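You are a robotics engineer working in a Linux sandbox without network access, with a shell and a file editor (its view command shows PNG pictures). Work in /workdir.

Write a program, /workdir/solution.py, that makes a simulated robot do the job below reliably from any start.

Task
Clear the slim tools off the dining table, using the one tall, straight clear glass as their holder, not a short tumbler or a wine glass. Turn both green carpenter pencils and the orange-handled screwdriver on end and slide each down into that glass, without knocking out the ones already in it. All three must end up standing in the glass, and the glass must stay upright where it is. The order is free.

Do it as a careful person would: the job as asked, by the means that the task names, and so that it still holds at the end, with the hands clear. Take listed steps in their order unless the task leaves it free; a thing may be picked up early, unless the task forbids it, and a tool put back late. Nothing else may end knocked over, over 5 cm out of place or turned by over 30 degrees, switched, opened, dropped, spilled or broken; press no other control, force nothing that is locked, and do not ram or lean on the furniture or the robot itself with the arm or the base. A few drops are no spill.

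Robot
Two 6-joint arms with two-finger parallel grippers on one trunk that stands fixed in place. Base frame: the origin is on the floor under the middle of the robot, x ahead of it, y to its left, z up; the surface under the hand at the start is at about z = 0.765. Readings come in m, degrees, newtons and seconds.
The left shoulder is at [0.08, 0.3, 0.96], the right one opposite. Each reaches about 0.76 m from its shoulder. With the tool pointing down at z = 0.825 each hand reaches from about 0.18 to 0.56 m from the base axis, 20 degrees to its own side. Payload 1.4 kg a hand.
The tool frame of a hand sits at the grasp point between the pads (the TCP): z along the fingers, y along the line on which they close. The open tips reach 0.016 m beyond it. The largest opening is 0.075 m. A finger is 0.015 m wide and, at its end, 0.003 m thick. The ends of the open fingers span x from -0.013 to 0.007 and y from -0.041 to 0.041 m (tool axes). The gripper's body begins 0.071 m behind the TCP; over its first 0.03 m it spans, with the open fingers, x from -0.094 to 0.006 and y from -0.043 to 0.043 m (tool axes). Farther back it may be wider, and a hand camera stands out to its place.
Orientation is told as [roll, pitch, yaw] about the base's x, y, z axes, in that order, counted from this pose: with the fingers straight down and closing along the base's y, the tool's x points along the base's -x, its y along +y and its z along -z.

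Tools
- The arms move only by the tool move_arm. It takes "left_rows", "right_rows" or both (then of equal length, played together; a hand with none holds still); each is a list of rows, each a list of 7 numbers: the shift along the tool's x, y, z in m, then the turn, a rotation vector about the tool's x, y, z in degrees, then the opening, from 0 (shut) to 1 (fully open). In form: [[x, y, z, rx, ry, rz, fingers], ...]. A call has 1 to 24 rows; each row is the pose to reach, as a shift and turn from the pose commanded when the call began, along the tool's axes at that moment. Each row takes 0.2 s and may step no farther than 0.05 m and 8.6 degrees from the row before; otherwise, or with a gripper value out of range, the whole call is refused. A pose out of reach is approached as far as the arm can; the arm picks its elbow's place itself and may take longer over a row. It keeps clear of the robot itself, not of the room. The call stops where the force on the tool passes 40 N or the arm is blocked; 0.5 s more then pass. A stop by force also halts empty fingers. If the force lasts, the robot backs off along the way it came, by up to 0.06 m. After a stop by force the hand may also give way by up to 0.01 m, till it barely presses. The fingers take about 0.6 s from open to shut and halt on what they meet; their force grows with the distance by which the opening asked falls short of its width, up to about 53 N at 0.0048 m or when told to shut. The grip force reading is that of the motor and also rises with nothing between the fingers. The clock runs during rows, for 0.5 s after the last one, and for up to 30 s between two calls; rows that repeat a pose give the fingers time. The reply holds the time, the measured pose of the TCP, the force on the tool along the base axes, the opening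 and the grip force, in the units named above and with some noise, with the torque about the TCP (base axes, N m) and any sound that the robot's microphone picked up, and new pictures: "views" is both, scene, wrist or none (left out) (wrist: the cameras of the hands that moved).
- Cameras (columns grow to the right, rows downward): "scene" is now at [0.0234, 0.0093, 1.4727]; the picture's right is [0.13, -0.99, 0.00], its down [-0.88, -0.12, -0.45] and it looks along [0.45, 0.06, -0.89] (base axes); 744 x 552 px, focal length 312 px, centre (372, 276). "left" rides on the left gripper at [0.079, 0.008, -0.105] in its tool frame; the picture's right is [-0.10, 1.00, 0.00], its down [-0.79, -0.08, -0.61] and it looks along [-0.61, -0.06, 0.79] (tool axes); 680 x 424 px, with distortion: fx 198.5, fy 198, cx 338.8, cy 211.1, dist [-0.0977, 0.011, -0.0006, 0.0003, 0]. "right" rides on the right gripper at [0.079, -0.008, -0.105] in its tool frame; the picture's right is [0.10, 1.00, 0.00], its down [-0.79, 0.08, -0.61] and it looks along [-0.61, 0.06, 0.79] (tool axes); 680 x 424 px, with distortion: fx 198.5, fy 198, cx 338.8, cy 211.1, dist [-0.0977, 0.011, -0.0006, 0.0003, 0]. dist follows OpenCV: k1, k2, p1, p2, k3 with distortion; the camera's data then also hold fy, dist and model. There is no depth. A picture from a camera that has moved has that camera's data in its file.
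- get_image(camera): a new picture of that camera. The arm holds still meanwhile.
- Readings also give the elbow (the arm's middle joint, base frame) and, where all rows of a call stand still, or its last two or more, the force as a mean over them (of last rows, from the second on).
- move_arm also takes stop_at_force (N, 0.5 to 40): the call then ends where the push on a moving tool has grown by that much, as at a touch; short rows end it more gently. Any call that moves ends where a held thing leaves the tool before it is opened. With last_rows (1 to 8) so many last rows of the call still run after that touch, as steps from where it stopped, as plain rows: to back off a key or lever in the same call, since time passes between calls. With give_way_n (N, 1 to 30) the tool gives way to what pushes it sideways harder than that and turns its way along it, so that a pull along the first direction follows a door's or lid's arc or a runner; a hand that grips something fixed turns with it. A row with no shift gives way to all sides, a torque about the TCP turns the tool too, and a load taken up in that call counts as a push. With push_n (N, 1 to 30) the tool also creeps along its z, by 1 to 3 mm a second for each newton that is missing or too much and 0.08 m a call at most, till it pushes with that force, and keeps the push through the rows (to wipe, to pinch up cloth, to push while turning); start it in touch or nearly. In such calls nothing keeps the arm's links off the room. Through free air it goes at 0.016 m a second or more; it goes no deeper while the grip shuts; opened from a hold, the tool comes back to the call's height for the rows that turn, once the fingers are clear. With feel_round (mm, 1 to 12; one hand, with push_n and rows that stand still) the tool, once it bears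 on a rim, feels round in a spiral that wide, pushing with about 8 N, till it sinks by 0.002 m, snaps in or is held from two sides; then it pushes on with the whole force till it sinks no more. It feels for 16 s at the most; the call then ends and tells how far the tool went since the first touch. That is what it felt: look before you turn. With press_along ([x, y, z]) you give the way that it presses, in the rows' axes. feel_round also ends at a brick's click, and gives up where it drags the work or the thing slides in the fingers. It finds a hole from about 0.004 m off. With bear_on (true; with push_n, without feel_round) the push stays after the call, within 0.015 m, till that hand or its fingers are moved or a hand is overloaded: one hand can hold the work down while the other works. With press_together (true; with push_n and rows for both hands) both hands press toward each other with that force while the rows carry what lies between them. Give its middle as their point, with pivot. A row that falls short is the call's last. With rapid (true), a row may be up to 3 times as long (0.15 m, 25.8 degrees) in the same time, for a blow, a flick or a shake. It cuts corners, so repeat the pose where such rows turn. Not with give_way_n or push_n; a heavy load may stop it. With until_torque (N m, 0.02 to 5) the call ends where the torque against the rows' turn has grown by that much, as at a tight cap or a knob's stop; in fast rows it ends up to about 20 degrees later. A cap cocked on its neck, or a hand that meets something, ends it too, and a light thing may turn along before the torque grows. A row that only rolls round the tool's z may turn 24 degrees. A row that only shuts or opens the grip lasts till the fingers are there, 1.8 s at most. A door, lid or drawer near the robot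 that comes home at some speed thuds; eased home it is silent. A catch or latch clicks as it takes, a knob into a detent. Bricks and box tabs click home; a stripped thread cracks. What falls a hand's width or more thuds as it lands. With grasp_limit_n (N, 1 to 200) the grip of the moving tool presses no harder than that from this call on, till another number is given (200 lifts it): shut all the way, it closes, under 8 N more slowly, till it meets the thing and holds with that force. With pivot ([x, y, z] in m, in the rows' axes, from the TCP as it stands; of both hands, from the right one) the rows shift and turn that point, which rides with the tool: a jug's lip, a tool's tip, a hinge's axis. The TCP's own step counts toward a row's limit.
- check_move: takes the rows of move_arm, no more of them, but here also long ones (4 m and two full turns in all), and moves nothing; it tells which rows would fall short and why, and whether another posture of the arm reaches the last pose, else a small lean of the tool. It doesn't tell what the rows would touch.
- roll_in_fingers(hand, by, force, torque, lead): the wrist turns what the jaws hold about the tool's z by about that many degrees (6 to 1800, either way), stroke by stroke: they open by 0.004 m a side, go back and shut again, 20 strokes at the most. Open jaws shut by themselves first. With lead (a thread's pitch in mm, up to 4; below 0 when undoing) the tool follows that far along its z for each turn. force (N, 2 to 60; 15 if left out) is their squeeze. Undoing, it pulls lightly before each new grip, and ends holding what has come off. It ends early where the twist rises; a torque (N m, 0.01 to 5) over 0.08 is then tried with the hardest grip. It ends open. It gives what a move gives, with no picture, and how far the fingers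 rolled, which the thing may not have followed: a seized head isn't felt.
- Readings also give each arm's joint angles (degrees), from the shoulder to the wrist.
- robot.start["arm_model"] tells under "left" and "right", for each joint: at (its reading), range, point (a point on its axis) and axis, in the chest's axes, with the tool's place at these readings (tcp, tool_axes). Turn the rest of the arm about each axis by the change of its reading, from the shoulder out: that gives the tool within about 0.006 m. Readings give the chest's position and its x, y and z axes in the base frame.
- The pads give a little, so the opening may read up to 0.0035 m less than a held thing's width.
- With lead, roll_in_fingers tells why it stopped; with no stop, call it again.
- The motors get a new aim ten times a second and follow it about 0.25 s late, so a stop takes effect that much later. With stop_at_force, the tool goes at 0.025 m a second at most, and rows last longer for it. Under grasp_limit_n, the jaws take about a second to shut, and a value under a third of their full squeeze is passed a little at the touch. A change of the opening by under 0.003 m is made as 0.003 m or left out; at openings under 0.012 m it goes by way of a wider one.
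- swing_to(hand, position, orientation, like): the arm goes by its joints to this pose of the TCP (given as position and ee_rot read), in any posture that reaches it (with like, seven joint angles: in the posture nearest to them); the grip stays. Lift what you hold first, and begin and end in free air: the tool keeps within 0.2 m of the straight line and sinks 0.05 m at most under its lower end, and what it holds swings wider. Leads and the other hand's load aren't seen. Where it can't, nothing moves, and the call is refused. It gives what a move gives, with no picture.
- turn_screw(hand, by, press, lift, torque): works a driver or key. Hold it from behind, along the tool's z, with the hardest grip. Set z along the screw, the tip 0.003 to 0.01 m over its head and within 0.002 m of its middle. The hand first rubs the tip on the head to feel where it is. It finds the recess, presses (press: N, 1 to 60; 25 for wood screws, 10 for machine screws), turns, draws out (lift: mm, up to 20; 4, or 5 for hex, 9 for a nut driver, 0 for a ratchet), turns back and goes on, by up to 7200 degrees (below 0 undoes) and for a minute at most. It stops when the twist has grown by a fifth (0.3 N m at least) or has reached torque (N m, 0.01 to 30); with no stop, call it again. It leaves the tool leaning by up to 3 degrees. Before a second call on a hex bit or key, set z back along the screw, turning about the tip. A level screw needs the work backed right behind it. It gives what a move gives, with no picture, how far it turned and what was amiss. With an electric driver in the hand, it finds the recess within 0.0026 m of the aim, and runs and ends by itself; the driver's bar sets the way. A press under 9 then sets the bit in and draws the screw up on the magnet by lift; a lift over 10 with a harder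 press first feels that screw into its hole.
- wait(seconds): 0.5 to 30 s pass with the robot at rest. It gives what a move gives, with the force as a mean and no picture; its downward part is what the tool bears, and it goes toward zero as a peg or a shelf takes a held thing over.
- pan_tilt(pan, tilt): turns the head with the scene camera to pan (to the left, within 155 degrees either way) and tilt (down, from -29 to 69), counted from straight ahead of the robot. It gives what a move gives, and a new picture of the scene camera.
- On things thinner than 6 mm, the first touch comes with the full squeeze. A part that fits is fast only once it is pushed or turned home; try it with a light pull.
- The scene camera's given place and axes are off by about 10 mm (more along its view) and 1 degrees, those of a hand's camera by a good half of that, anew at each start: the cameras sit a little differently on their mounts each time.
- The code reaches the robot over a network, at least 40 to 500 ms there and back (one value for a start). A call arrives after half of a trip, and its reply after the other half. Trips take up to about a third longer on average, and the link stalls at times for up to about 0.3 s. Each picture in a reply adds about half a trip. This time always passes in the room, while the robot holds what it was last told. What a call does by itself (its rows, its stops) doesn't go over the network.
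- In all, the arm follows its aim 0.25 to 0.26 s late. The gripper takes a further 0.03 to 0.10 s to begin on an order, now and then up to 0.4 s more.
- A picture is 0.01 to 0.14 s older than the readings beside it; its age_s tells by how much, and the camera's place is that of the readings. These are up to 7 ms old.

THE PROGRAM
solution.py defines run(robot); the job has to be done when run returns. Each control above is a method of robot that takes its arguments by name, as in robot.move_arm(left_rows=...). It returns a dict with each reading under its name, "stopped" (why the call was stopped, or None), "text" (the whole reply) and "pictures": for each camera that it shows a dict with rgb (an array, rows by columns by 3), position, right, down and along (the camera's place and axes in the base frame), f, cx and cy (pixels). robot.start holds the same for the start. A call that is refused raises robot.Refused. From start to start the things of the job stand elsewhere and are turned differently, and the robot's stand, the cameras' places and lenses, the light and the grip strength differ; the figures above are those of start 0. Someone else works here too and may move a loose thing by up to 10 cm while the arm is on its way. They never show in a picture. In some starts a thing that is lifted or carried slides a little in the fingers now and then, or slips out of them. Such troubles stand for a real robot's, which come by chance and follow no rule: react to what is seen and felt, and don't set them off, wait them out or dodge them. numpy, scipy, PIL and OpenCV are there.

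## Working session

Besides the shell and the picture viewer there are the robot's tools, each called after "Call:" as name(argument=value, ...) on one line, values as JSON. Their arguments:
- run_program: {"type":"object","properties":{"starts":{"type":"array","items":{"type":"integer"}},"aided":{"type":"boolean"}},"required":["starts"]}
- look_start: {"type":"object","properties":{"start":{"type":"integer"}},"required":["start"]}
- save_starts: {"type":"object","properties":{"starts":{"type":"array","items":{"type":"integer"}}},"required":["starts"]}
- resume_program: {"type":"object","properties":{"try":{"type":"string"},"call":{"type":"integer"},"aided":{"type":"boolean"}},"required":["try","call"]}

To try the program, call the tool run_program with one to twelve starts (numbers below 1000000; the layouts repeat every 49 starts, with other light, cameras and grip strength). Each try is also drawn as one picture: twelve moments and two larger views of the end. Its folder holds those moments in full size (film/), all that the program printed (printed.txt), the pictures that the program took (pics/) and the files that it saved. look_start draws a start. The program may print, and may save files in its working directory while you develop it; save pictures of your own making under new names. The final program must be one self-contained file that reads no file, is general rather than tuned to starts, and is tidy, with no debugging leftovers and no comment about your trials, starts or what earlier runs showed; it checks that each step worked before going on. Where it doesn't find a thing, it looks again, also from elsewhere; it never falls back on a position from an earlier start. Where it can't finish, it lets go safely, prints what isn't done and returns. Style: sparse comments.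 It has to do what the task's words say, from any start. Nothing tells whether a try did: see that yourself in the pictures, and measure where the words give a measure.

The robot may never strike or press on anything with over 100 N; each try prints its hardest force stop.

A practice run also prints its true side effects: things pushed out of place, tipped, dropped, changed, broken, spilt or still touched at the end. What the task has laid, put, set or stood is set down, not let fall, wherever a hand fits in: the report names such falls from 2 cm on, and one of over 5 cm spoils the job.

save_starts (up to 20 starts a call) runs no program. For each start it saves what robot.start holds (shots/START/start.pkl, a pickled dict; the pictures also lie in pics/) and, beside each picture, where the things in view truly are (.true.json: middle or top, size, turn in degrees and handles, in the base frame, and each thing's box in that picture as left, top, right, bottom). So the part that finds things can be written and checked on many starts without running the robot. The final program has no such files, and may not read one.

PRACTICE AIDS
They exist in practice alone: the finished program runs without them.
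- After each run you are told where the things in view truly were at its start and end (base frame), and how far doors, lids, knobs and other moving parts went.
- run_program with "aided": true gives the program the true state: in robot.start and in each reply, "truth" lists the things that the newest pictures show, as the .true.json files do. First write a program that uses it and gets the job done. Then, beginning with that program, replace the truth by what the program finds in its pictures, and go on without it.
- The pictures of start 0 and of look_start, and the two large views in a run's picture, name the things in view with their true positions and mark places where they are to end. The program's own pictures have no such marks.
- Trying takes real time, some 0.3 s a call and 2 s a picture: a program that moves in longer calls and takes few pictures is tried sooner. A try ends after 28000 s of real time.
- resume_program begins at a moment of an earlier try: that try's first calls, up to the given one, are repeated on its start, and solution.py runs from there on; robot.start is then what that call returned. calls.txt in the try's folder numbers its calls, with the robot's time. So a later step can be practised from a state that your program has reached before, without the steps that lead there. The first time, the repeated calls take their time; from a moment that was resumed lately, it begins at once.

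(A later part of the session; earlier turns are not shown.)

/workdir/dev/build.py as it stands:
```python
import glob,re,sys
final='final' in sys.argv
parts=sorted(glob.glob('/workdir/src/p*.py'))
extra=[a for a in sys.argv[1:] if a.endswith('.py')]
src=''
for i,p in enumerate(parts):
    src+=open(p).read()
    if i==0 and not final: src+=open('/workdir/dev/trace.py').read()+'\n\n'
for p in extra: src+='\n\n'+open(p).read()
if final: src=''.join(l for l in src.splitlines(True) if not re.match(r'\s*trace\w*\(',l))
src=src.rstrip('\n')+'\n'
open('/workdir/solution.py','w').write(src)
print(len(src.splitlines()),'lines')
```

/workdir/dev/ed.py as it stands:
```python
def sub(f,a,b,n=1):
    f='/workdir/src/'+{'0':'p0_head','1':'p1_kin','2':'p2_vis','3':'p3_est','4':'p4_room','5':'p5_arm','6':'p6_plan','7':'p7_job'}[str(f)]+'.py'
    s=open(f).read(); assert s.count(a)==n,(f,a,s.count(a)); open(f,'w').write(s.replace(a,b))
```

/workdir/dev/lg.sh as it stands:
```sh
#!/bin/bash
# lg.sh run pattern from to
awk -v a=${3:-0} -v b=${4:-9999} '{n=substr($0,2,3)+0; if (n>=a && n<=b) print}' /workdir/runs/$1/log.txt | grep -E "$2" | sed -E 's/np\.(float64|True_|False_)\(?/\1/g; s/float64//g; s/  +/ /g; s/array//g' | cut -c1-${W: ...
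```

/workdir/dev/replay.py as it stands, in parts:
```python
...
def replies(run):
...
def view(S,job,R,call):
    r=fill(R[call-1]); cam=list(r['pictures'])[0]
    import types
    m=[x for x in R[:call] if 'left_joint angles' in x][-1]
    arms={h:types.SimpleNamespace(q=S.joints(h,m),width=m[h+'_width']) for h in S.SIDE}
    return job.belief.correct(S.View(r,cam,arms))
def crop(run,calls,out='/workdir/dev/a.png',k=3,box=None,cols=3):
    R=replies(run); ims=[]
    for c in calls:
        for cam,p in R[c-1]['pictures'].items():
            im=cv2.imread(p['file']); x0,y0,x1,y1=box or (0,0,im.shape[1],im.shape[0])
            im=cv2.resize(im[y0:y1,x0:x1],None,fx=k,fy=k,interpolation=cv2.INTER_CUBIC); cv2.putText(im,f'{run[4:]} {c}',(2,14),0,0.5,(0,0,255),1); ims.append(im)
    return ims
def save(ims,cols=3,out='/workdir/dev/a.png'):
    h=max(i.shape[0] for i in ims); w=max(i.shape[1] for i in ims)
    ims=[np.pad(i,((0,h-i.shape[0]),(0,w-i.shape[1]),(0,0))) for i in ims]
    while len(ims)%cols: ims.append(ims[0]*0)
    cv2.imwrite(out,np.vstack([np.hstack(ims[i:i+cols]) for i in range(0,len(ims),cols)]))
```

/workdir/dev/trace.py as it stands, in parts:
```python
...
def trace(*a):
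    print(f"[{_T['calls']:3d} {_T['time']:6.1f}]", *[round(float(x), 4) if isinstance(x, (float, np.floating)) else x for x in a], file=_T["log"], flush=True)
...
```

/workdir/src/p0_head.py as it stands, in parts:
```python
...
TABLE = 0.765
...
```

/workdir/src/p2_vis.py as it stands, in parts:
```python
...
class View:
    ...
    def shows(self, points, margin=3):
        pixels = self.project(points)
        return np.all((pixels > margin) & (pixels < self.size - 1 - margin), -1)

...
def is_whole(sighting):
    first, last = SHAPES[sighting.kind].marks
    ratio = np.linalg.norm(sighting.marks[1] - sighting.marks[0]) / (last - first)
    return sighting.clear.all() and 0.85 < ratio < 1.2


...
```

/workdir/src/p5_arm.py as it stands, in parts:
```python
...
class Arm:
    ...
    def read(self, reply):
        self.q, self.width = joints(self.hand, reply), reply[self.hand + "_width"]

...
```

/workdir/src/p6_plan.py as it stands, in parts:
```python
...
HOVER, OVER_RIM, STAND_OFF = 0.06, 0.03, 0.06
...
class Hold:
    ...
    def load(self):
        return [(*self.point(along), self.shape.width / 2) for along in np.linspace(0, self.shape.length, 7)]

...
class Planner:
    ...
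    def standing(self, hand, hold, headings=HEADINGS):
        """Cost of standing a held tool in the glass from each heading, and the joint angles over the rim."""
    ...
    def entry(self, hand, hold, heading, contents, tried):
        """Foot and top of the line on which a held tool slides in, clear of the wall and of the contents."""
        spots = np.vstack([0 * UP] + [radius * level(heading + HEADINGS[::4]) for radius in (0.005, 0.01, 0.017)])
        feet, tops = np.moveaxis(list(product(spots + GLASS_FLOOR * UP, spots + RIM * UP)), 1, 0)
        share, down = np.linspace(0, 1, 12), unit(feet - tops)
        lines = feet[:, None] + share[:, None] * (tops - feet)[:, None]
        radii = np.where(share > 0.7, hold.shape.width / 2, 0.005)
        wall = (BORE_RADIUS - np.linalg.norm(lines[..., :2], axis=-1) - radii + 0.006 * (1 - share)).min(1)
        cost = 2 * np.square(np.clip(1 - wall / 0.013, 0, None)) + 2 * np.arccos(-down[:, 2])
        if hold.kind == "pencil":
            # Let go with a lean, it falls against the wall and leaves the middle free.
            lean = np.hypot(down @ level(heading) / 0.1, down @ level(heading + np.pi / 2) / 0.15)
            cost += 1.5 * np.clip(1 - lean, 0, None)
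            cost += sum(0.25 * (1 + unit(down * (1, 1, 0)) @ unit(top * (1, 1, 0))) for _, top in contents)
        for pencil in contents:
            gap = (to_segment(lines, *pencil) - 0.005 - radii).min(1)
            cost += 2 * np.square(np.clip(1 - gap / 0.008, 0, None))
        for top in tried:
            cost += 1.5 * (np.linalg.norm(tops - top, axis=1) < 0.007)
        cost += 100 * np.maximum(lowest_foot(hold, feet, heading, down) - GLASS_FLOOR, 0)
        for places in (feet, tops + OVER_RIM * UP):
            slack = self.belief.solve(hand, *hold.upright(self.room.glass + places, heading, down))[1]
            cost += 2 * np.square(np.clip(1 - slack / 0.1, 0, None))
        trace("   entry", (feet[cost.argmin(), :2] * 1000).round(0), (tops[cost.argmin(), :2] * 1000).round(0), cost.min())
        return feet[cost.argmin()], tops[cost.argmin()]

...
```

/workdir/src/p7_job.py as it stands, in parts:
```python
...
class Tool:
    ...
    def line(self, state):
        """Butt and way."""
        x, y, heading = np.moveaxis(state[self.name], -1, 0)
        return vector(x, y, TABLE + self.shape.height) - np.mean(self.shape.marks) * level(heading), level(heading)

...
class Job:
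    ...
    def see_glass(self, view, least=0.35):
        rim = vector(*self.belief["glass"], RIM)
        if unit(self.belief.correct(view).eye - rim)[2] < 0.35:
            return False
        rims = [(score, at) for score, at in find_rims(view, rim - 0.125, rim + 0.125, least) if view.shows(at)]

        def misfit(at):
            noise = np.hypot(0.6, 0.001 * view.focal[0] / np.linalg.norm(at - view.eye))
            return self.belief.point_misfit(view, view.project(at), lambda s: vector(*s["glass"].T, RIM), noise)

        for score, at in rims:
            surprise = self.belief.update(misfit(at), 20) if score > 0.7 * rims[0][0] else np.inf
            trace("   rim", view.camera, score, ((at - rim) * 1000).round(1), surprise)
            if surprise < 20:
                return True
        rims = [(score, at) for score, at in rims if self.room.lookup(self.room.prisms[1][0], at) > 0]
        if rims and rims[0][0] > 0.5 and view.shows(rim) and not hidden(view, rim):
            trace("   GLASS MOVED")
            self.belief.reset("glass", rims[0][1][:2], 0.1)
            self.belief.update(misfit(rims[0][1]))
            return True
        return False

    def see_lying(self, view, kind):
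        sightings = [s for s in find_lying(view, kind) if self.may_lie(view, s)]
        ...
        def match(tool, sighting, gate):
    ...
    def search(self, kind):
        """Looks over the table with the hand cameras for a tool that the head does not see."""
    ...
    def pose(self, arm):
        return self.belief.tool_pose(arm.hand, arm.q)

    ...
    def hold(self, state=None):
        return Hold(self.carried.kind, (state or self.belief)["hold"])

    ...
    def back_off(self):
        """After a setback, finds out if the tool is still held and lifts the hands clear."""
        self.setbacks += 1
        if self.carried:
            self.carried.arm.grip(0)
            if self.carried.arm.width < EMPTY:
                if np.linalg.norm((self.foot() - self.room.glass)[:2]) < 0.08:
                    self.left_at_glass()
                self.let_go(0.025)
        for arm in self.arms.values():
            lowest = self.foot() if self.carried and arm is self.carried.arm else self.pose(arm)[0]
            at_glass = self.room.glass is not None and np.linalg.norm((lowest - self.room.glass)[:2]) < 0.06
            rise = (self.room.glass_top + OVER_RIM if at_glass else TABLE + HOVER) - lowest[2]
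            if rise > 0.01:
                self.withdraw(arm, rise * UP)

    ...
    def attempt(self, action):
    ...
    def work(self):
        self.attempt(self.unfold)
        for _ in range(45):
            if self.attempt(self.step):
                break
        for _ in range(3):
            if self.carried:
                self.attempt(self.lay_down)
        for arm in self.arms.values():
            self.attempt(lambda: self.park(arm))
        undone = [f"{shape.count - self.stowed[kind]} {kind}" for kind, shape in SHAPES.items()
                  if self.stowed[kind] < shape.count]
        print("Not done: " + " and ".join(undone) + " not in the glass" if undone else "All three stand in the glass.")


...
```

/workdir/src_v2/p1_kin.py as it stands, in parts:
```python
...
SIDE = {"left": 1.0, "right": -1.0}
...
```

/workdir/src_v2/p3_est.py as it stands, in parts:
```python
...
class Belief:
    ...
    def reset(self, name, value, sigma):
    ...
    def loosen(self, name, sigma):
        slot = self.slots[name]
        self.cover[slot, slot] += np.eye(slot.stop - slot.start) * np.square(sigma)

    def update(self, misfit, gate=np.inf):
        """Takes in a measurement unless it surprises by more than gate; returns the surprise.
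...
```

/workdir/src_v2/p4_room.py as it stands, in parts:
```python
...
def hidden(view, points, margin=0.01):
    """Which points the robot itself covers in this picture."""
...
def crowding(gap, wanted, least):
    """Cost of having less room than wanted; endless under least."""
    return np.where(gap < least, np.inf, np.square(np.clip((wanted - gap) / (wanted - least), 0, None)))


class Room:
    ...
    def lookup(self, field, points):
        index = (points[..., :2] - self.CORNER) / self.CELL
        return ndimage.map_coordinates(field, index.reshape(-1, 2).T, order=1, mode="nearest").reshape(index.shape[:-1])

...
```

View /workdir/dev/a.png

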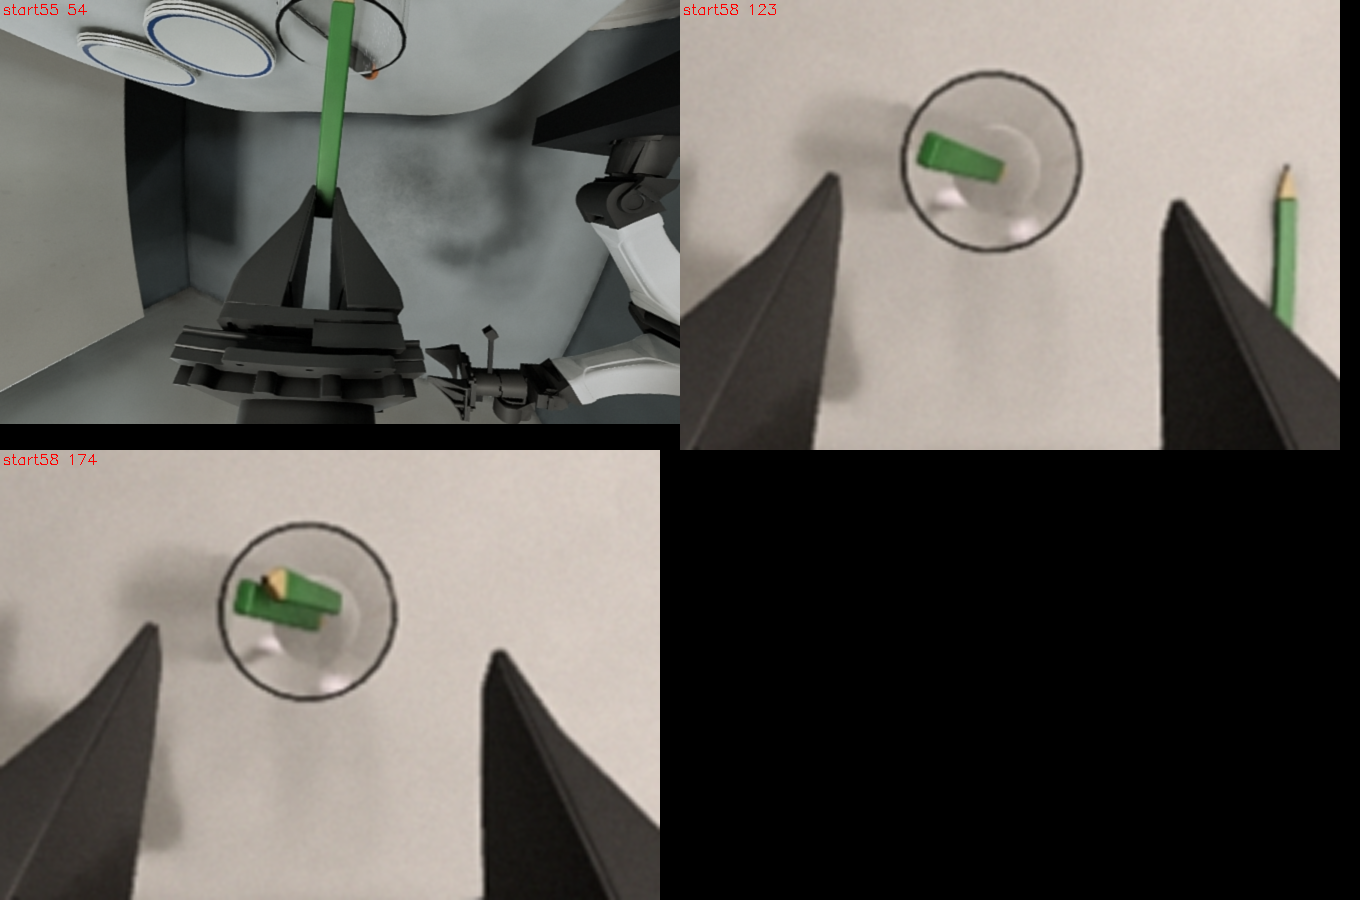

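```bash
cd /workdir && cat > dev/nudge.py <<'E'
import sys,glob,pickle,re,numpy as np
for d in sorted(glob.glob('/workdir/runs/'+sys.argv[1]+'*/replies.pkl')):
    R=[]
    with open(d,'rb') as f:
        while True:
            try: R.append(pickle.load(f))
            except EOFError: break
    log=open(d.replace('replies.pkl','log.txt')).read()
    prev=None; out=[]
    for i,r in enumerate(R):
        for t in r.get('truth') or []:
            if t['name']=='tall glass':
                cur=(tuple(t['centre']),t.get('tilt'))
                if prev and cur!=prev and (cur[1] or np.linalg.norm(np.subtract(cur[0],prev[0]))>0.0015): out.append((i+1,(np.subtract(cur[0],prev[0])*1000).round(0)[:2].tolist(),cur[1]))
                prev=cur
    if out and len(out)<12:
        print(d.split('/')[3],out)
        c=out[0][0]
        ent=[m for m in re.findall(r'\[\s*(\d+)[^\]]*\]\s+(entry.*|standing.*|heading.*)',log) if int(m[0])<c]
        print('    ',re.sub(' +',' ',' | '.join(f'{a} {b}' for a,b in ent[-5:])))
        print('    ',re.sub(' +',' ',' | '.join(f'{a} {b}' for a,b in re.findall(r'\[\s*(\d+)[^\]]*\]\s+(down.*|RELEASE.*)',log) if c-3<=int(a)<=c+2)))
        print('    ',re.sub(' +',' ',[b for a,b in re.findall(r'\[\s*(\d+)[^\]]*\]\s+(hold.*)',log) if int(a)<=c][-1])[:130], re.sub(' +',' ',[b for a,b in re.findall(r'\[\s*(\d+)[^\]]*\]\s+look both.*(glass \[.*)',log) if int(a)<=c][-1]))
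E
python3 dev/nudge.py 024; W=200 dev/lg.sh 024_start51 "SETBACK|look both|hold|rim|held|fit" 74 80 | cut -c1-150
```

```text
024_start49 [(204, [1.0, -1.0], 1)]
     122 standing 20.4479 [21. -0.] [-12. 18.] | 122 standing 7.5458 [18. 18.] [ 9. 15.] | 177 heading -60.0 0.8302 | 182 heading -60.0 0.0824 | 182 entry [ 0. -17.] [ 0. -10.] 2.4085
     201 down 0.797 0.5971 | 202 down 0.785 -1.0615 | 203 down 0.773 2.8634 | 204 down 0.769 6.4292 | 205 RELEASE at -1.4951
     hold [43.8 -8.1 2.6 31.1 -1.3] mid err [ 10. -15. -2.] true tilt 90 yaw 34.0 mine tilt 87 yaw -65 [0.378, 0.212, 0.84] 1 glass [ 7. -13.]
024_start52 [(164, [0.0, -1.0], 1)]
     111 standing 22.4023 [ 6. -15.] [ 3. 24.] | 111 standing 11.9717 [18. 3.] [12. 15.] | 137 heading -45.0 0.3986 | 142 heading -45.0 0.0866 | 142 entry [-12. -12.] [ -3. -10.] 2.242
     161 down 0.797 -0.413 | 162 down 0.785 1.1223 | 163 down 0.773 4.635 | 164 RELEASE at 0.9095
     hold [42.2 -3.9 5.4 30.4 -4.1] mid err [ 2. -1. 0.] true tilt 86 yaw 142.0 mine tilt 86 yaw -154 [0.453, -0.026, 0.84] 0 glass [-1. 0.]
024_start54 [(219, [0.0, -1.0], 1), (220, [-1.0, 0.0], 1), (221, [0.0, -1.0], 1), (222, [1.0, -1.0], 2), (223, [1.0, 0.0], 3), (224, [-1.0, 3.0], 0)]
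     126 standing 22.7648 [ 6. -24.] [-3. 24.] | 126 standing 8.8607 [ 18. -15.] [ 15. -18.] | 196 heading -67.5 1.2159 | 201 heading -67.5 0.2726 | 201 entry [-10. -13.] [-10. -13.] 4.634
     216 down 0.845 -4.58 | 217 down 0.833 0.767 | 218 down 0.821 0.854 | 219 down 0.809 1.2908 | 220 down 0.797 -0.7492 | 221 down 0.785 0.959
     hold [47.2 -7.8 2.9 20.7 -1.8] mid err [ 1. -4. 1.] true tilt 86 yaw 71.0 mine tilt 89 yaw -2 [0.334, 0.163, 0.84] 1 glass [-1. -1.]
024_start55 [(100, [-25.0, -33.0], 89), (104, [1.0, 1.0], 89), (108, [4.0, -2.0], 89), (109, [-2.0, -2.0], 89)]
     63 entry [-15. -9.] [-4. 3.] 1.3245 | 77 heading 52.5 0.1821 | 81 heading 60.0 0.114 | 85 heading 60.0 0.0901 | 85 entry [5. 0.] [ 9. 15.] 1.4151
     
     hold [11.9 5.7 0.7 22.5 -0. ] mid err [-3. -6. -1.] true tilt 84 yaw -105.0 mine tilt 84 yaw -101 [0.479, -0.019, 0.84] 0 glass [77. 1.]
024_start58 [(280, [0.0, -3.0], 0), (395, [2.0, -1.0], 2), (396, [0.0, -1.0], 2), (398, [-3.0, 0.0], 0), (456, [0.0, 0.0], 1), (457, [0.0, -1.0], 1), (458, [1.0, -1.0], 2), (459, [-1.0, 0.0], 2), (460, [0.0, 2.0], 0)]
     229 heading -67.5 0.0557 | 229 entry [-10. -13.] [-10. -13.] 5.7283 | 254 heading -60.0 0.102 | 258 heading -60.0 0.0443 | 258 entry [ -8. -15.] [ 9. -15.] 6.963
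     277 down 0.797 15.1133 | 278 down again 0.797 13.4893 | 279 RELEASE at 34.2264
     hold [ 50.2 -11.9 0.5 10.4 0.5] mid err [-1. -1. -4.] true tilt 85 yaw 145.0 mine tilt 86 yaw -164 [0.445, 0.056, 0.84] 0 glass [ 0. -1.]
024_start59 [(214, [0.0, -1.0], 1), (215, [1.0, 0.0], 1), (216, [-1.0, 1.0], 0)]
     138 standing 5.1658 [-12. 21.] [-3. 18.] | 166 heading -67.5 0.546 | 188 heading -67.5 0.5061 | 193 heading -75.0 0.1439 | 193 entry [ 4. -16.] [ 3. -10.] 2.877
     211 down 0.809 0.1801 | 212 down 0.797 -0.1329 | 213 down 0.785 0.0068 | 214 down 0.773 1.6793 | 215 down 0.7708 3.3151 | 215 RELEASE at -2.7914
     hold [ 50.3 -12.8 1.4 10.1 -0.1] mid err [ 5. -11. -2.] true tilt 90 yaw -96.0 mine tilt 87 yaw -74 [0.406, 0.109, 0.84] 1 glass [ -0. -13.]
[ 76 179.8] rim scene 0.9837 [-0. 0. 0.] 0.0
[ 76 179.8] rim left 0.908 [-7.5 3.8 0. ] 3.1236
[ 76 179.8] held left [False False] [[3.0, 1.0, -23.0], [4.0, 2.0, 19.0]]
[ 76 179.8] fit line []
[ 76 179.8] fit line [3.8)]
[ 76 179.8] fit marks 0.0
[ 76 179.8] hold [14. 9.2 1.6 35.7 0.8] mid err [-1. 3. -4.] true tilt 106 yaw -59.0 mine tilt 82 yaw -47 [0.481, 0.089, 0.84] 0
[ 76 179.8] look both (True, True) | pencil 2: [ -2. -11.] -1d | screwdriver 3: [ 3. -7.] -4d | glass [ 5. -5.]
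[ 80 186.2] rim scene 0.9997 [-0. 0. 0.] 0.0
[ 80 186.2] held scene [False False] [[-1.0, -3.0, -21.0], [1.0, -17.0, 8.0]]
[ 80 186.2] held left [False False] [[0.0, 3.0, -25.0], [1.0, -1.0, 10.0]]
[ 80 186.2] fit line [2.0)]
[ 80 186.2] fit line [2.7)]
[ 80 186.2] fit marks 0.0
[ 80 186.2] fit marks 0.0
[ 80 186.2] hold [14. 12.1 1.8 43.3 -0. ] mid err [ 4. -6. 0.] true tilt 93 yaw -50.0 mine tilt 88 yaw -44 [0.481, 0.089, 0.84] 0
[ 80 186.2] look both (True, True) | pencil 2: [ -2. -10.] -1d | screwdriver 3: [ 3. -6.] -4d | glass [ 5. -5.]
[ 80 186.2] SETBACK the pencil is not in line with the glass
```

```bash
cd /workdir && W=220 dev/lg.sh 024_start51 "SETBACK|PLAN|hold|touch|move" 150 230 | grep -B5 -A0 -E "SETBACK|hold" | cut -c1-150 | head -48; grep -h "PLAN" runs/024_start51/log.txt | sed -n '5,22p' | sed -E 's/np.float64//g; s/target=.array.*/RELAY/' | cut -c1-150 | awk '{k=$7 $8 $9 $10; if (k!=p) print; p=k}'
```

```text
[159 335.0] move l [0.356 0.178 0.783] lag [1.9 0.5 1.6] q [ -0. 32. 37. 24. -30. -91.] w 0.0347 F [0.3, -0.5, 2.2] 
[159 335.0] touch 0.0 0.8746
[160 336.2] move l [0.357 0.178 0.782] lag [2.4 0.3 3.7] q [ -0. 32. 37. 24. -30. -91.] w 0.0347 F [-0.4, 0.1, 5.5] 
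[160 336.2] touch 0.003 3.0179
[161 337.5] move l [0.356 0.177 0.783] lag [ 1.7 -0.3 4.1] q [ -0. 32. 37. 23. -30. -91.] w 0.012 F [-0.1, -0.4, 3.7] 
[161 337.5] hold [14.5 6.4 0. 28.3 0. ] mid err [ 4. -5. 0.] true tilt 1 yaw -89.0 mine tilt 0 yaw -89 [0.481, 0.089, 0.84] 0
[162 339.1] move l [0.357 0.176 0.846] lag [-3. -0.1 -5.1] q [ -0. 21. 34. 37. -31. -92.] w 0.0 F [-0.1, 0.1, -1.6] stopped in row 5 (left hand): the 
[162 339.1] SETBACK the left arm was stopped: stopped in row 5 (left hand): the held thing left the tool; the commanded pose is now the measured one
--
[181 380.8] move l [0.356 0.185 0.782] lag [ 1.8 -1.2 5.7] q [ -2. 28. 38. 24. -22. -97.] w 0.035 F [-1.9, 0.0, 5.3] 
[181 380.8] touch 0.003 2.8655
[182 381.8] move l [0.355 0.184 0.781] lag [ 1.3 -2.5 8.8] q [ -2. 28. 38. 24. -22. -97.] w 0.035 F [-2.6, 2.3, 7.8] 
[182 381.8] touch 0.006 5.2427
[183 383.2] move l [0.355 0.184 0.781] lag [ 1.2 -1.9 8.5] q [ -2. 28. 38. 24. -23. -96.] w 0.0119 F [-2.7, 1.7, 7.1] 
[183 383.2] hold [15.6 5.3 0. 20.7 0. ] mid err [ 2. -4. -0.] true tilt 1 yaw -85.0 mine tilt 0 yaw -86 [0.481, 0.089, 0.84] 0
[184 385.1] move l [0.356 0.184 0.842] lag [-3.6 -0.8 -5.5] q [ -2. 18. 35. 38. -23. -97.] w 0.0 F [0.1, 0.9, 0.0] stopped in row 6 (left hand): the h
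[184 385.1] SETBACK the left arm was stopped: stopped in row 6 (left hand): the held thing left the tool; the commanded pose is now the measured one
--
[203 428.6] move l [0.362 0.192 0.782] lag [2.7 0.1 5.4] q [ -1. 30. 35. 27. -22. -92.] w 0.0348 F [-2.1, 0.8, 6.1] 
[203 428.6] touch 0.003 2.6688
[204 429.6] move l [0.362 0.191 0.782] lag [ 2.6 -0.3 8.6] q [ -1. 30. 35. 27. -22. -92.] w 0.0348 F [-1.9, 0.7, 5.5] 
[204 429.6] touch 0.006 5.6722
[205 431.0] move l [0.361 0.191 0.782] lag [ 1.7 -0.5 8.7] q [ -1. 30. 35. 27. -23. -92.] w 0.012 F [-1.6, 1.2, 5.8] 
[205 431.0] hold [14.8 5.8 0. 20.3 0. ] mid err [ 2. -5. -0.] true tilt 2 yaw -89.0 mine tilt 0 yaw -90 [0.481, 0.089, 0.84] 0
[206 433.0] move l [0.362 0.192 0.843] lag [-3.3 0.5 -4.9] q [ -1. 20. 32. 40. -23. -92.] w 0.0 F [-0.5, 0.6, -0.1] stopped in row 6 (left hand): the 
[206 433.0] SETBACK the left arm was stopped: stopped in row 6 (left hand): the held thing left the tool; the commanded pose is now the measured one
--
[225 475.5] move l [0.339 0.197 0.78 ] lag [-0.6 0.5 2.5] q [ 3. 24. 52. 9. -29. -106.] w 0.035 F [-1.4, 0.2, 5.2] 
[225 475.5] touch 0.003 2.5125
[226 476.5] move l [0.34 0.197 0.781] lag [-3. -0.1 5. ] q [ 3. 24. 52. 9. -30. -106.] w 0.0347 F [-5.6, 0.3, 8.6] 
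[226 476.5] touch 0.006 5.8007
[227 477.9] move l [0.342 0.196 0.781] lag [-1.3 -0.7 4.7] q [ 3. 25. 52. 8. -30. -106.] w 0.012 F [-4.6, 1.1, 5.7] 
[227 477.9] hold [14.9 6.2 0. 28.7 0. ] mid err [ 2. -7. -0.] true tilt 0 yaw -72.0 mine tilt 0 yaw -74 [0.481, 0.089, 0.84] 0
[ 56  135.9] PLAN pencil 4 Plan(cost=(0.8080330878611339), hand='left', grip=Grip(at=0.018, side=1, tilt=28, lean=0, skew=0, cost=0), target=None)
[ 60  144.9] PLAN pencil 4 Plan(cost=(0.7148887777321811), hand='left', grip=Grip(at=0.018, side=1, tilt=28, lean=0, skew=0, cost=0), target=None)
[118  250.6] PLAN pencil 2 Plan(cost=(10.079411423894287), hand='right', grip=Grip(at=0.116, side=1, tilt=-52, lean=0, skew=0, cost=2.1416666666666666
[148  310.5] PLAN pencil 5 Plan(cost=(0.6195768464488071), hand='left', grip=Grip(at=0.018, side=1, tilt=28, lean=0, skew=0, cost=0), target=None)
[169  355.0] PLAN pencil 6 Plan(cost=(1.162526915244273), hand='left', grip=Grip(at=0.017, side=1, tilt=20, lean=0, skew=0, cost=0.4), target=None)
[213  448.9] PLAN pencil 8 Plan(cost=(0.7335236601256732), hand='left', grip=Grip(at=0.018, side=1, tilt=28, lean=0, skew=0, cost=0), target=None)
[265  544.2] PLAN screwdriver 3 Plan(cost=(2.7322468517487195), hand='left', grip=Grip(at=0.055, side=-1, tilt=0, lean=0, skew=0, cost=0.0), RELAY
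[293  605.2] PLAN screwdriver 9 Plan(cost=(0.3159650971444624), hand='left', grip=Grip(at=0.05, side=1, tilt=25, lean=0, skew=0, cost=0.0), target=Non
```

```bash
cd /workdir/dev && python3 - <<'E'
from ed import sub
sub(7,'''        for score, at in rims:
            surprise = self.belief.update(misfit(at), 20) if score > 0.7 * rims[0][0] else np.inf
            trace("   rim", view.camera, score, ((at - rim) * 1000).round(1), surprise)
            if surprise < 20:
                return True
        rims = [(score, at) for score, at in rims if self.room.lookup(self.room.prisms[1][0], at) > 0]
        if rims and rims[0][0] > 0.5 and view.shows(rim) and not hidden(view, rim):
            trace("   GLASS MOVED")
            self.belief.reset("glass", rims[0][1][:2], 0.1)
            self.belief.update(misfit(rims[0][1]))
            return True
        return False
''','''        for score, at in rims:
            trace("   rim", view.camera, score, ((at - rim) * 1000).round(1), self.belief.update(misfit(at), 0))
            if score > 0.5 * rims[0][0] and self.belief.update(misfit(at), 20) < 20:
                return True
        # Only the head is far enough to tell a shifted glass from other rings by its size.
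        if view.camera == "scene" and view.shows(rim) and not hidden(view, rim):
            for score, at in rims:
                if score > 0.6 and self.room.lookup(self.room.prisms[1][0], at) > 0:
                    trace("   GLASS MOVED")
                    self.belief.reset("glass", at[:2], 0.1)
                    self.belief.update(misfit(at))
                    return True
        return False
''')
sub(7,'''            at_glass = self.room.glass is not None and np.linalg.norm((lowest - self.room.glass)[:2]) < 0.06
            rise = (self.room.glass_top + OVER_RIM if at_glass else TABLE + HOVER) - lowest[2]
''','''            on_end = self.pose(arm)[0][2] - lowest[2] > 0.08
            at_glass = self.room.glass is not None and np.linalg.norm((lowest - self.room.glass)[:2]) < 0.06
            rise = (self.room.glass_top + OVER_RIM if on_end or at_glass else TABLE + HOVER) - lowest[2]
''')
sub(7,'''            if self.attempt(self.step):
                break
''','''            if self.attempt(self.step) or self.setbacks > 12:
                break
''')
sub(6,'''        cost = 2 * np.square(np.clip(1 - wall / 0.013, 0, None)) + 2 * np.arccos(-down[:, 2])
''','''        cost = 1.7 * crowding(wall, 0.013, 0.001) + 2 * np.arccos(-down[:, 2])
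''')
E
cd .. && python3 dev/build.py && grep -h "rim " runs/02[34]*/log.txt | awk '{c=$(NF-5)} /scene/{n++; s=$0; sub(/.*scene /,"",s); split(s,a," "); h[int(a[1]*10)]++} END{for(k in h) print k/10,h[k]}' | sort -n
```

```text
1731 lines
0.3 23
0.4 32
0.5 80
0.6 159
0.7 177
0.8 234
0.9 143
```

```bash
cd /workdir && cat > dev/bad.py <<'E'
import sys,glob,re,numpy as np
for d in sorted(glob.glob('/workdir/runs/'+sys.argv[1]+'*/log.txt')):
    placed={}; out=[]
    for l in open(d):
        c=int(l[1:4])
        m=re.search(r'PLACED (\w+ \d+)',l)
        if m: placed[m.group(1)]=c
        m=re.search(r'look (\w+) (\{.*\}) \| (.*)',l)
        if m:
            g=re.search(r'glass \[\s*(\S+)\s+(\S+)\s*\]',m.group(3)); g=np.array([float(x) for x in g.groups()]) if g else np.zeros(2)
            for name,a,b,ang in re.findall(r'(\w+ \d+): \[\s*(\S+)\s+(\S+?)\s*\] (\S+)d',m.group(3)):
                e=np.array([float(a),float(b)])-g
                if f"'{name}'" in m.group(2) and c>14 and (np.linalg.norm(e)>15 or abs(float(ang))>8): out.append(f"{c}{m.group(1)[0]} {name[0]}{name[-1]} {e.round(0)} {ang}{' P' if placed.get(name)==c else ''}")
    if out: print(d.split('/')[3],' | '.join(out[:8]))
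E
python3 dev/bad.py 02[2-4]
```

```text
022_start2 65l s3 [-81.  63.] 163 P
023_start25 24r p1 [-15.  -1.] -1 P | 27r p1 [-16.  -2.] -1
023_start30 122l s3 [-15.   8.] -1 | 125l s3 [-13.  -8.] 4 P
023_start32 169l s3 [ 31. -21.] -4 P | 176l s3 [19.  7.] -4 | 179l s3 [16.  5.] -4 | 182l s3 [16.  5.] -3
024_start49 16r p1 [-23.  12.] 179 P | 19r p1 [-24.  10.] 179 | 134l s3 [-98. -12.] -174 P | 136s s3 [-98.  -3.] -178
024_start51 53l p2 [-13. -17.] -4 P | 56l p2 [-12. -12.] -2
024_start55 114s p1 [-103.  -42.] -1 | 114s s3 [-102.  -44.] -2 | 114s p4 [-96. -42.] -0 P | 114s p1 [-103.  -42.] -1 | 114s s3 [-101.  -44.] -3 | 114s p4 [-95. -42.] -0 P | 114s p1 [-103.  -42.] -1 | 114s s3 [-101.  -44.] -3
024_start58 47l s3 [ 63. -87.] 173 | 50l s3 [ 63. -88.] 173 | 53l s3 [ 63. -87.] 173
```

```bash
cd /workdir && python3 - <<'E'
import sys; sys.path.insert(0,'/workdir/dev')
from replay import *
ims=[]
for r,c in (('022_start2',65),('024_start49',16),('024_start49',134),('024_start58',47),('023_start32',169),('023_start30',125),('023_start25',24),('024_start51',53)):
    ims+=crop(r,[c],k=1,box=(0,0,680,300))
save(ims,2)
E
for a in "022_start2 65" "024_start49 16" "024_start49 134" "024_start58 47" "023_start32 169" "023_start30 125" "023_start25 24" "024_start51 53"; do set -- $a; echo $a; W=200 dev/lg.sh $1 "lying|cap" $2 $2 | grep -v "\[\] \[\]" | sed -E 's/^\[[^]]*\]//'; done; W=200 dev/lg.sh 024_start49 "lying screw|look|PLAN|PLACED" 131 145 | cut -c1-170
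```

```text
022_start2 65
 lying pencil [(([ 0.549, -0.043]), True_, 1.4), (([ 0.761, -0.22 ]), False_, 0.0)] [(4.5, 0, 1), (1.8, 1, 0)]
 lying screwdriver [(([0.433, 0.308]), True_, 0.1)] [(35.6, 0, 0)]
024_start49 16
 lying pencil [(([ 0.245, -0.016]), True_, 0.0), (([ 0.247, -0.215]), False_, 0.0)] [(33.2, 0, 0), (12.6, 1, 1)]
 lying screwdriver [(([0.362, 0.399]), True_, 1.9)] [(10.0, 0, 0)]
024_start49 134
 lying screwdriver [(([0.359, 0.357]), True_, 2.0)] [(37.3, 0, 0)]
024_start58 47
 lying pencil [(([ 0.38 , -0.013]), True_, 2.0)] [(0.8, 1, 0)]
 lying screwdriver [(([0.483, 0.447]), True_, 1.7)] [(5.9, 0, 0)]
023_start32 169
 lying screwdriver [(([0.571, 0.197]), True_, 2.0)] [(37.4, 0, 0)]
023_start30 125
 lying pencil [(([ 0.756, -1.072]), False_, 0.0)] []
 lying screwdriver [(([0.424, 0.11 ]), True_, 2.0)] [(46.9, 0, 0)]
023_start25 24
 lying pencil [(([ 0.314, -0.432]), True_, 1.6)] [(31.3, 0, 0)]
 cap 0.9045 []
024_start51 53
 lying pencil [(([ 0.555, -0.049]), True_, 2.0), (([ 0.798, -0.252]), True_, 1.6)] [(29.3, 0, 1), (18.8, 1, 0)]
 cap 0.0184 [182.7)]
[131 292.0] lying screwdriver [(([0.358, 0.363]), True_, 2.0)] [(2.4, 0, 0)]
[131 292.0] look left {'glass', 'screwdriver 3'} | screwdriver 3: [ 13. -19.] -4d | glass [ 7. -14.]
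[134 298.1] lying screwdriver [(([0.359, 0.357]), True_, 2.0)] [(37.3, 0, 0)]
[134 298.1] PLACED screwdriver 3 [0.3586 0.3575 0.7805]
[134 298.1] look left {'glass', 'screwdriver 3'} | screwdriver 3: [-91. -26.] -174d | glass [ 7. -14.]
[134 298.1] PLAN screwdriver 3 Plan(cost=0.8233470045230233), hand='left', grip=Grip(at=0.05, side=1, tilt=15, lean=0, skew=0, cost=0.3333333333333333), target=None)
[136 304.3] lying screwdriver [(([0.36 , 0.364]), True_, 1.7)] [(18.8, 0, 0)]
[136 304.3] look scene {'glass', 'screwdriver 3'} | screwdriver 3: [-91. -17.] -178d | glass [ 7. -14.]
[138 307.1] lying screwdriver [(([0.359, 0.368]), True_, 2.0)] [(21.0, 0, 0)]
[138 307.1] look left {'glass', 'screwdriver 3'} | screwdriver 3: [ 13. -17.] -1d | glass [ 7. -14.]
[138 307.1] PLAN screwdriver 3 Plan(cost=3.1581348530661177), hand='left', grip=Grip(at=0.055, side=-1, tilt=0, lean=0, skew=0, cost=0.0), target=(([0.3279, 0.4321, 0.780
[141 320.1] lying screwdriver [(([0.363, 0.366]), True_, 2.0)] [(5.6, 0, 0)]
[141 320.1] look left {'screwdriver 3'} | screwdriver 3: [ 13. -17.] -2d | glass [ 7. -14.]
[144 324.4] lying screwdriver [(([0.362, 0.365]), True_, 2.0)] [(2.9, 0, 0)]
[144 324.4] look left {'screwdriver 3'} | screwdriver 3: [ 14. -17.] -2d | glass [ 7. -13.]
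```

View /workdir/dev/a.png

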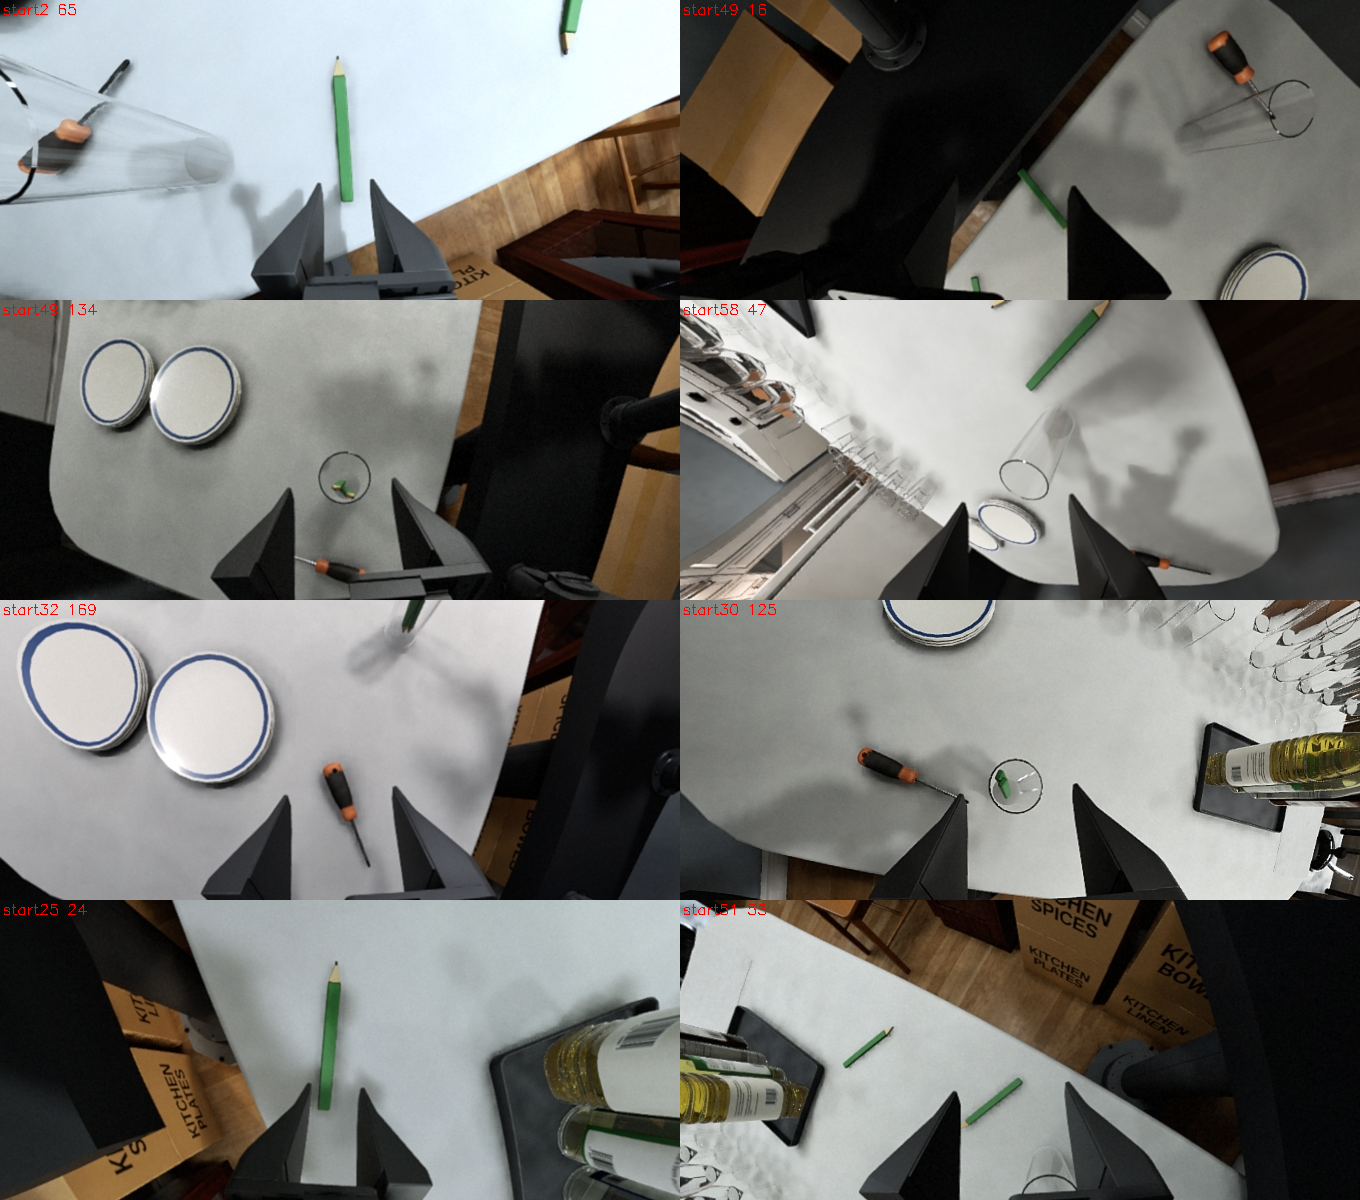

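```bash
cd /workdir/dev && python3 - <<'E'
from ed import sub
sub(7,'''            if tools[i].name not in seen and j not in used and first < 100 and match(tools[i], sightings[j], 25) < 25:
                seen.add(tools[i].name)
                used.add(j)
''','''            tool, sighting = tools[i], sightings[j]
            if tool.name in seen or j in used or first > 100:
                continue
            if is_whole(sighting) and match(tool, sighting, 0) > 25:
                # Either the tool was nudged, or the arm sags otherwise in this posture.
                self.belief.loosen(tool.name, [0.01, 0.01, 0.05])
                if view.camera in SIDE:
                    self.belief.loosen(view.camera + " offset", 0.015)
            if match(tool, sighting, 25) < 25:
                seen.add(tool.name)
                used.add(j)
''')
sub(7,'''                tool = unseen[0]
            elif''','''                tool = unseen[0]
                tool.sure = min(tool.sure, 0.5)
                way = np.copysign(1, way @ tool.line(self.belief)[1]) * way
            elif''')
sub(7,'''            tool.sure = 0.0
            self.belief.reset(tool.name''','''            self.belief.reset(tool.name''')
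E
cd .. && python3 dev/build.py
```

```text
1740 lines
```

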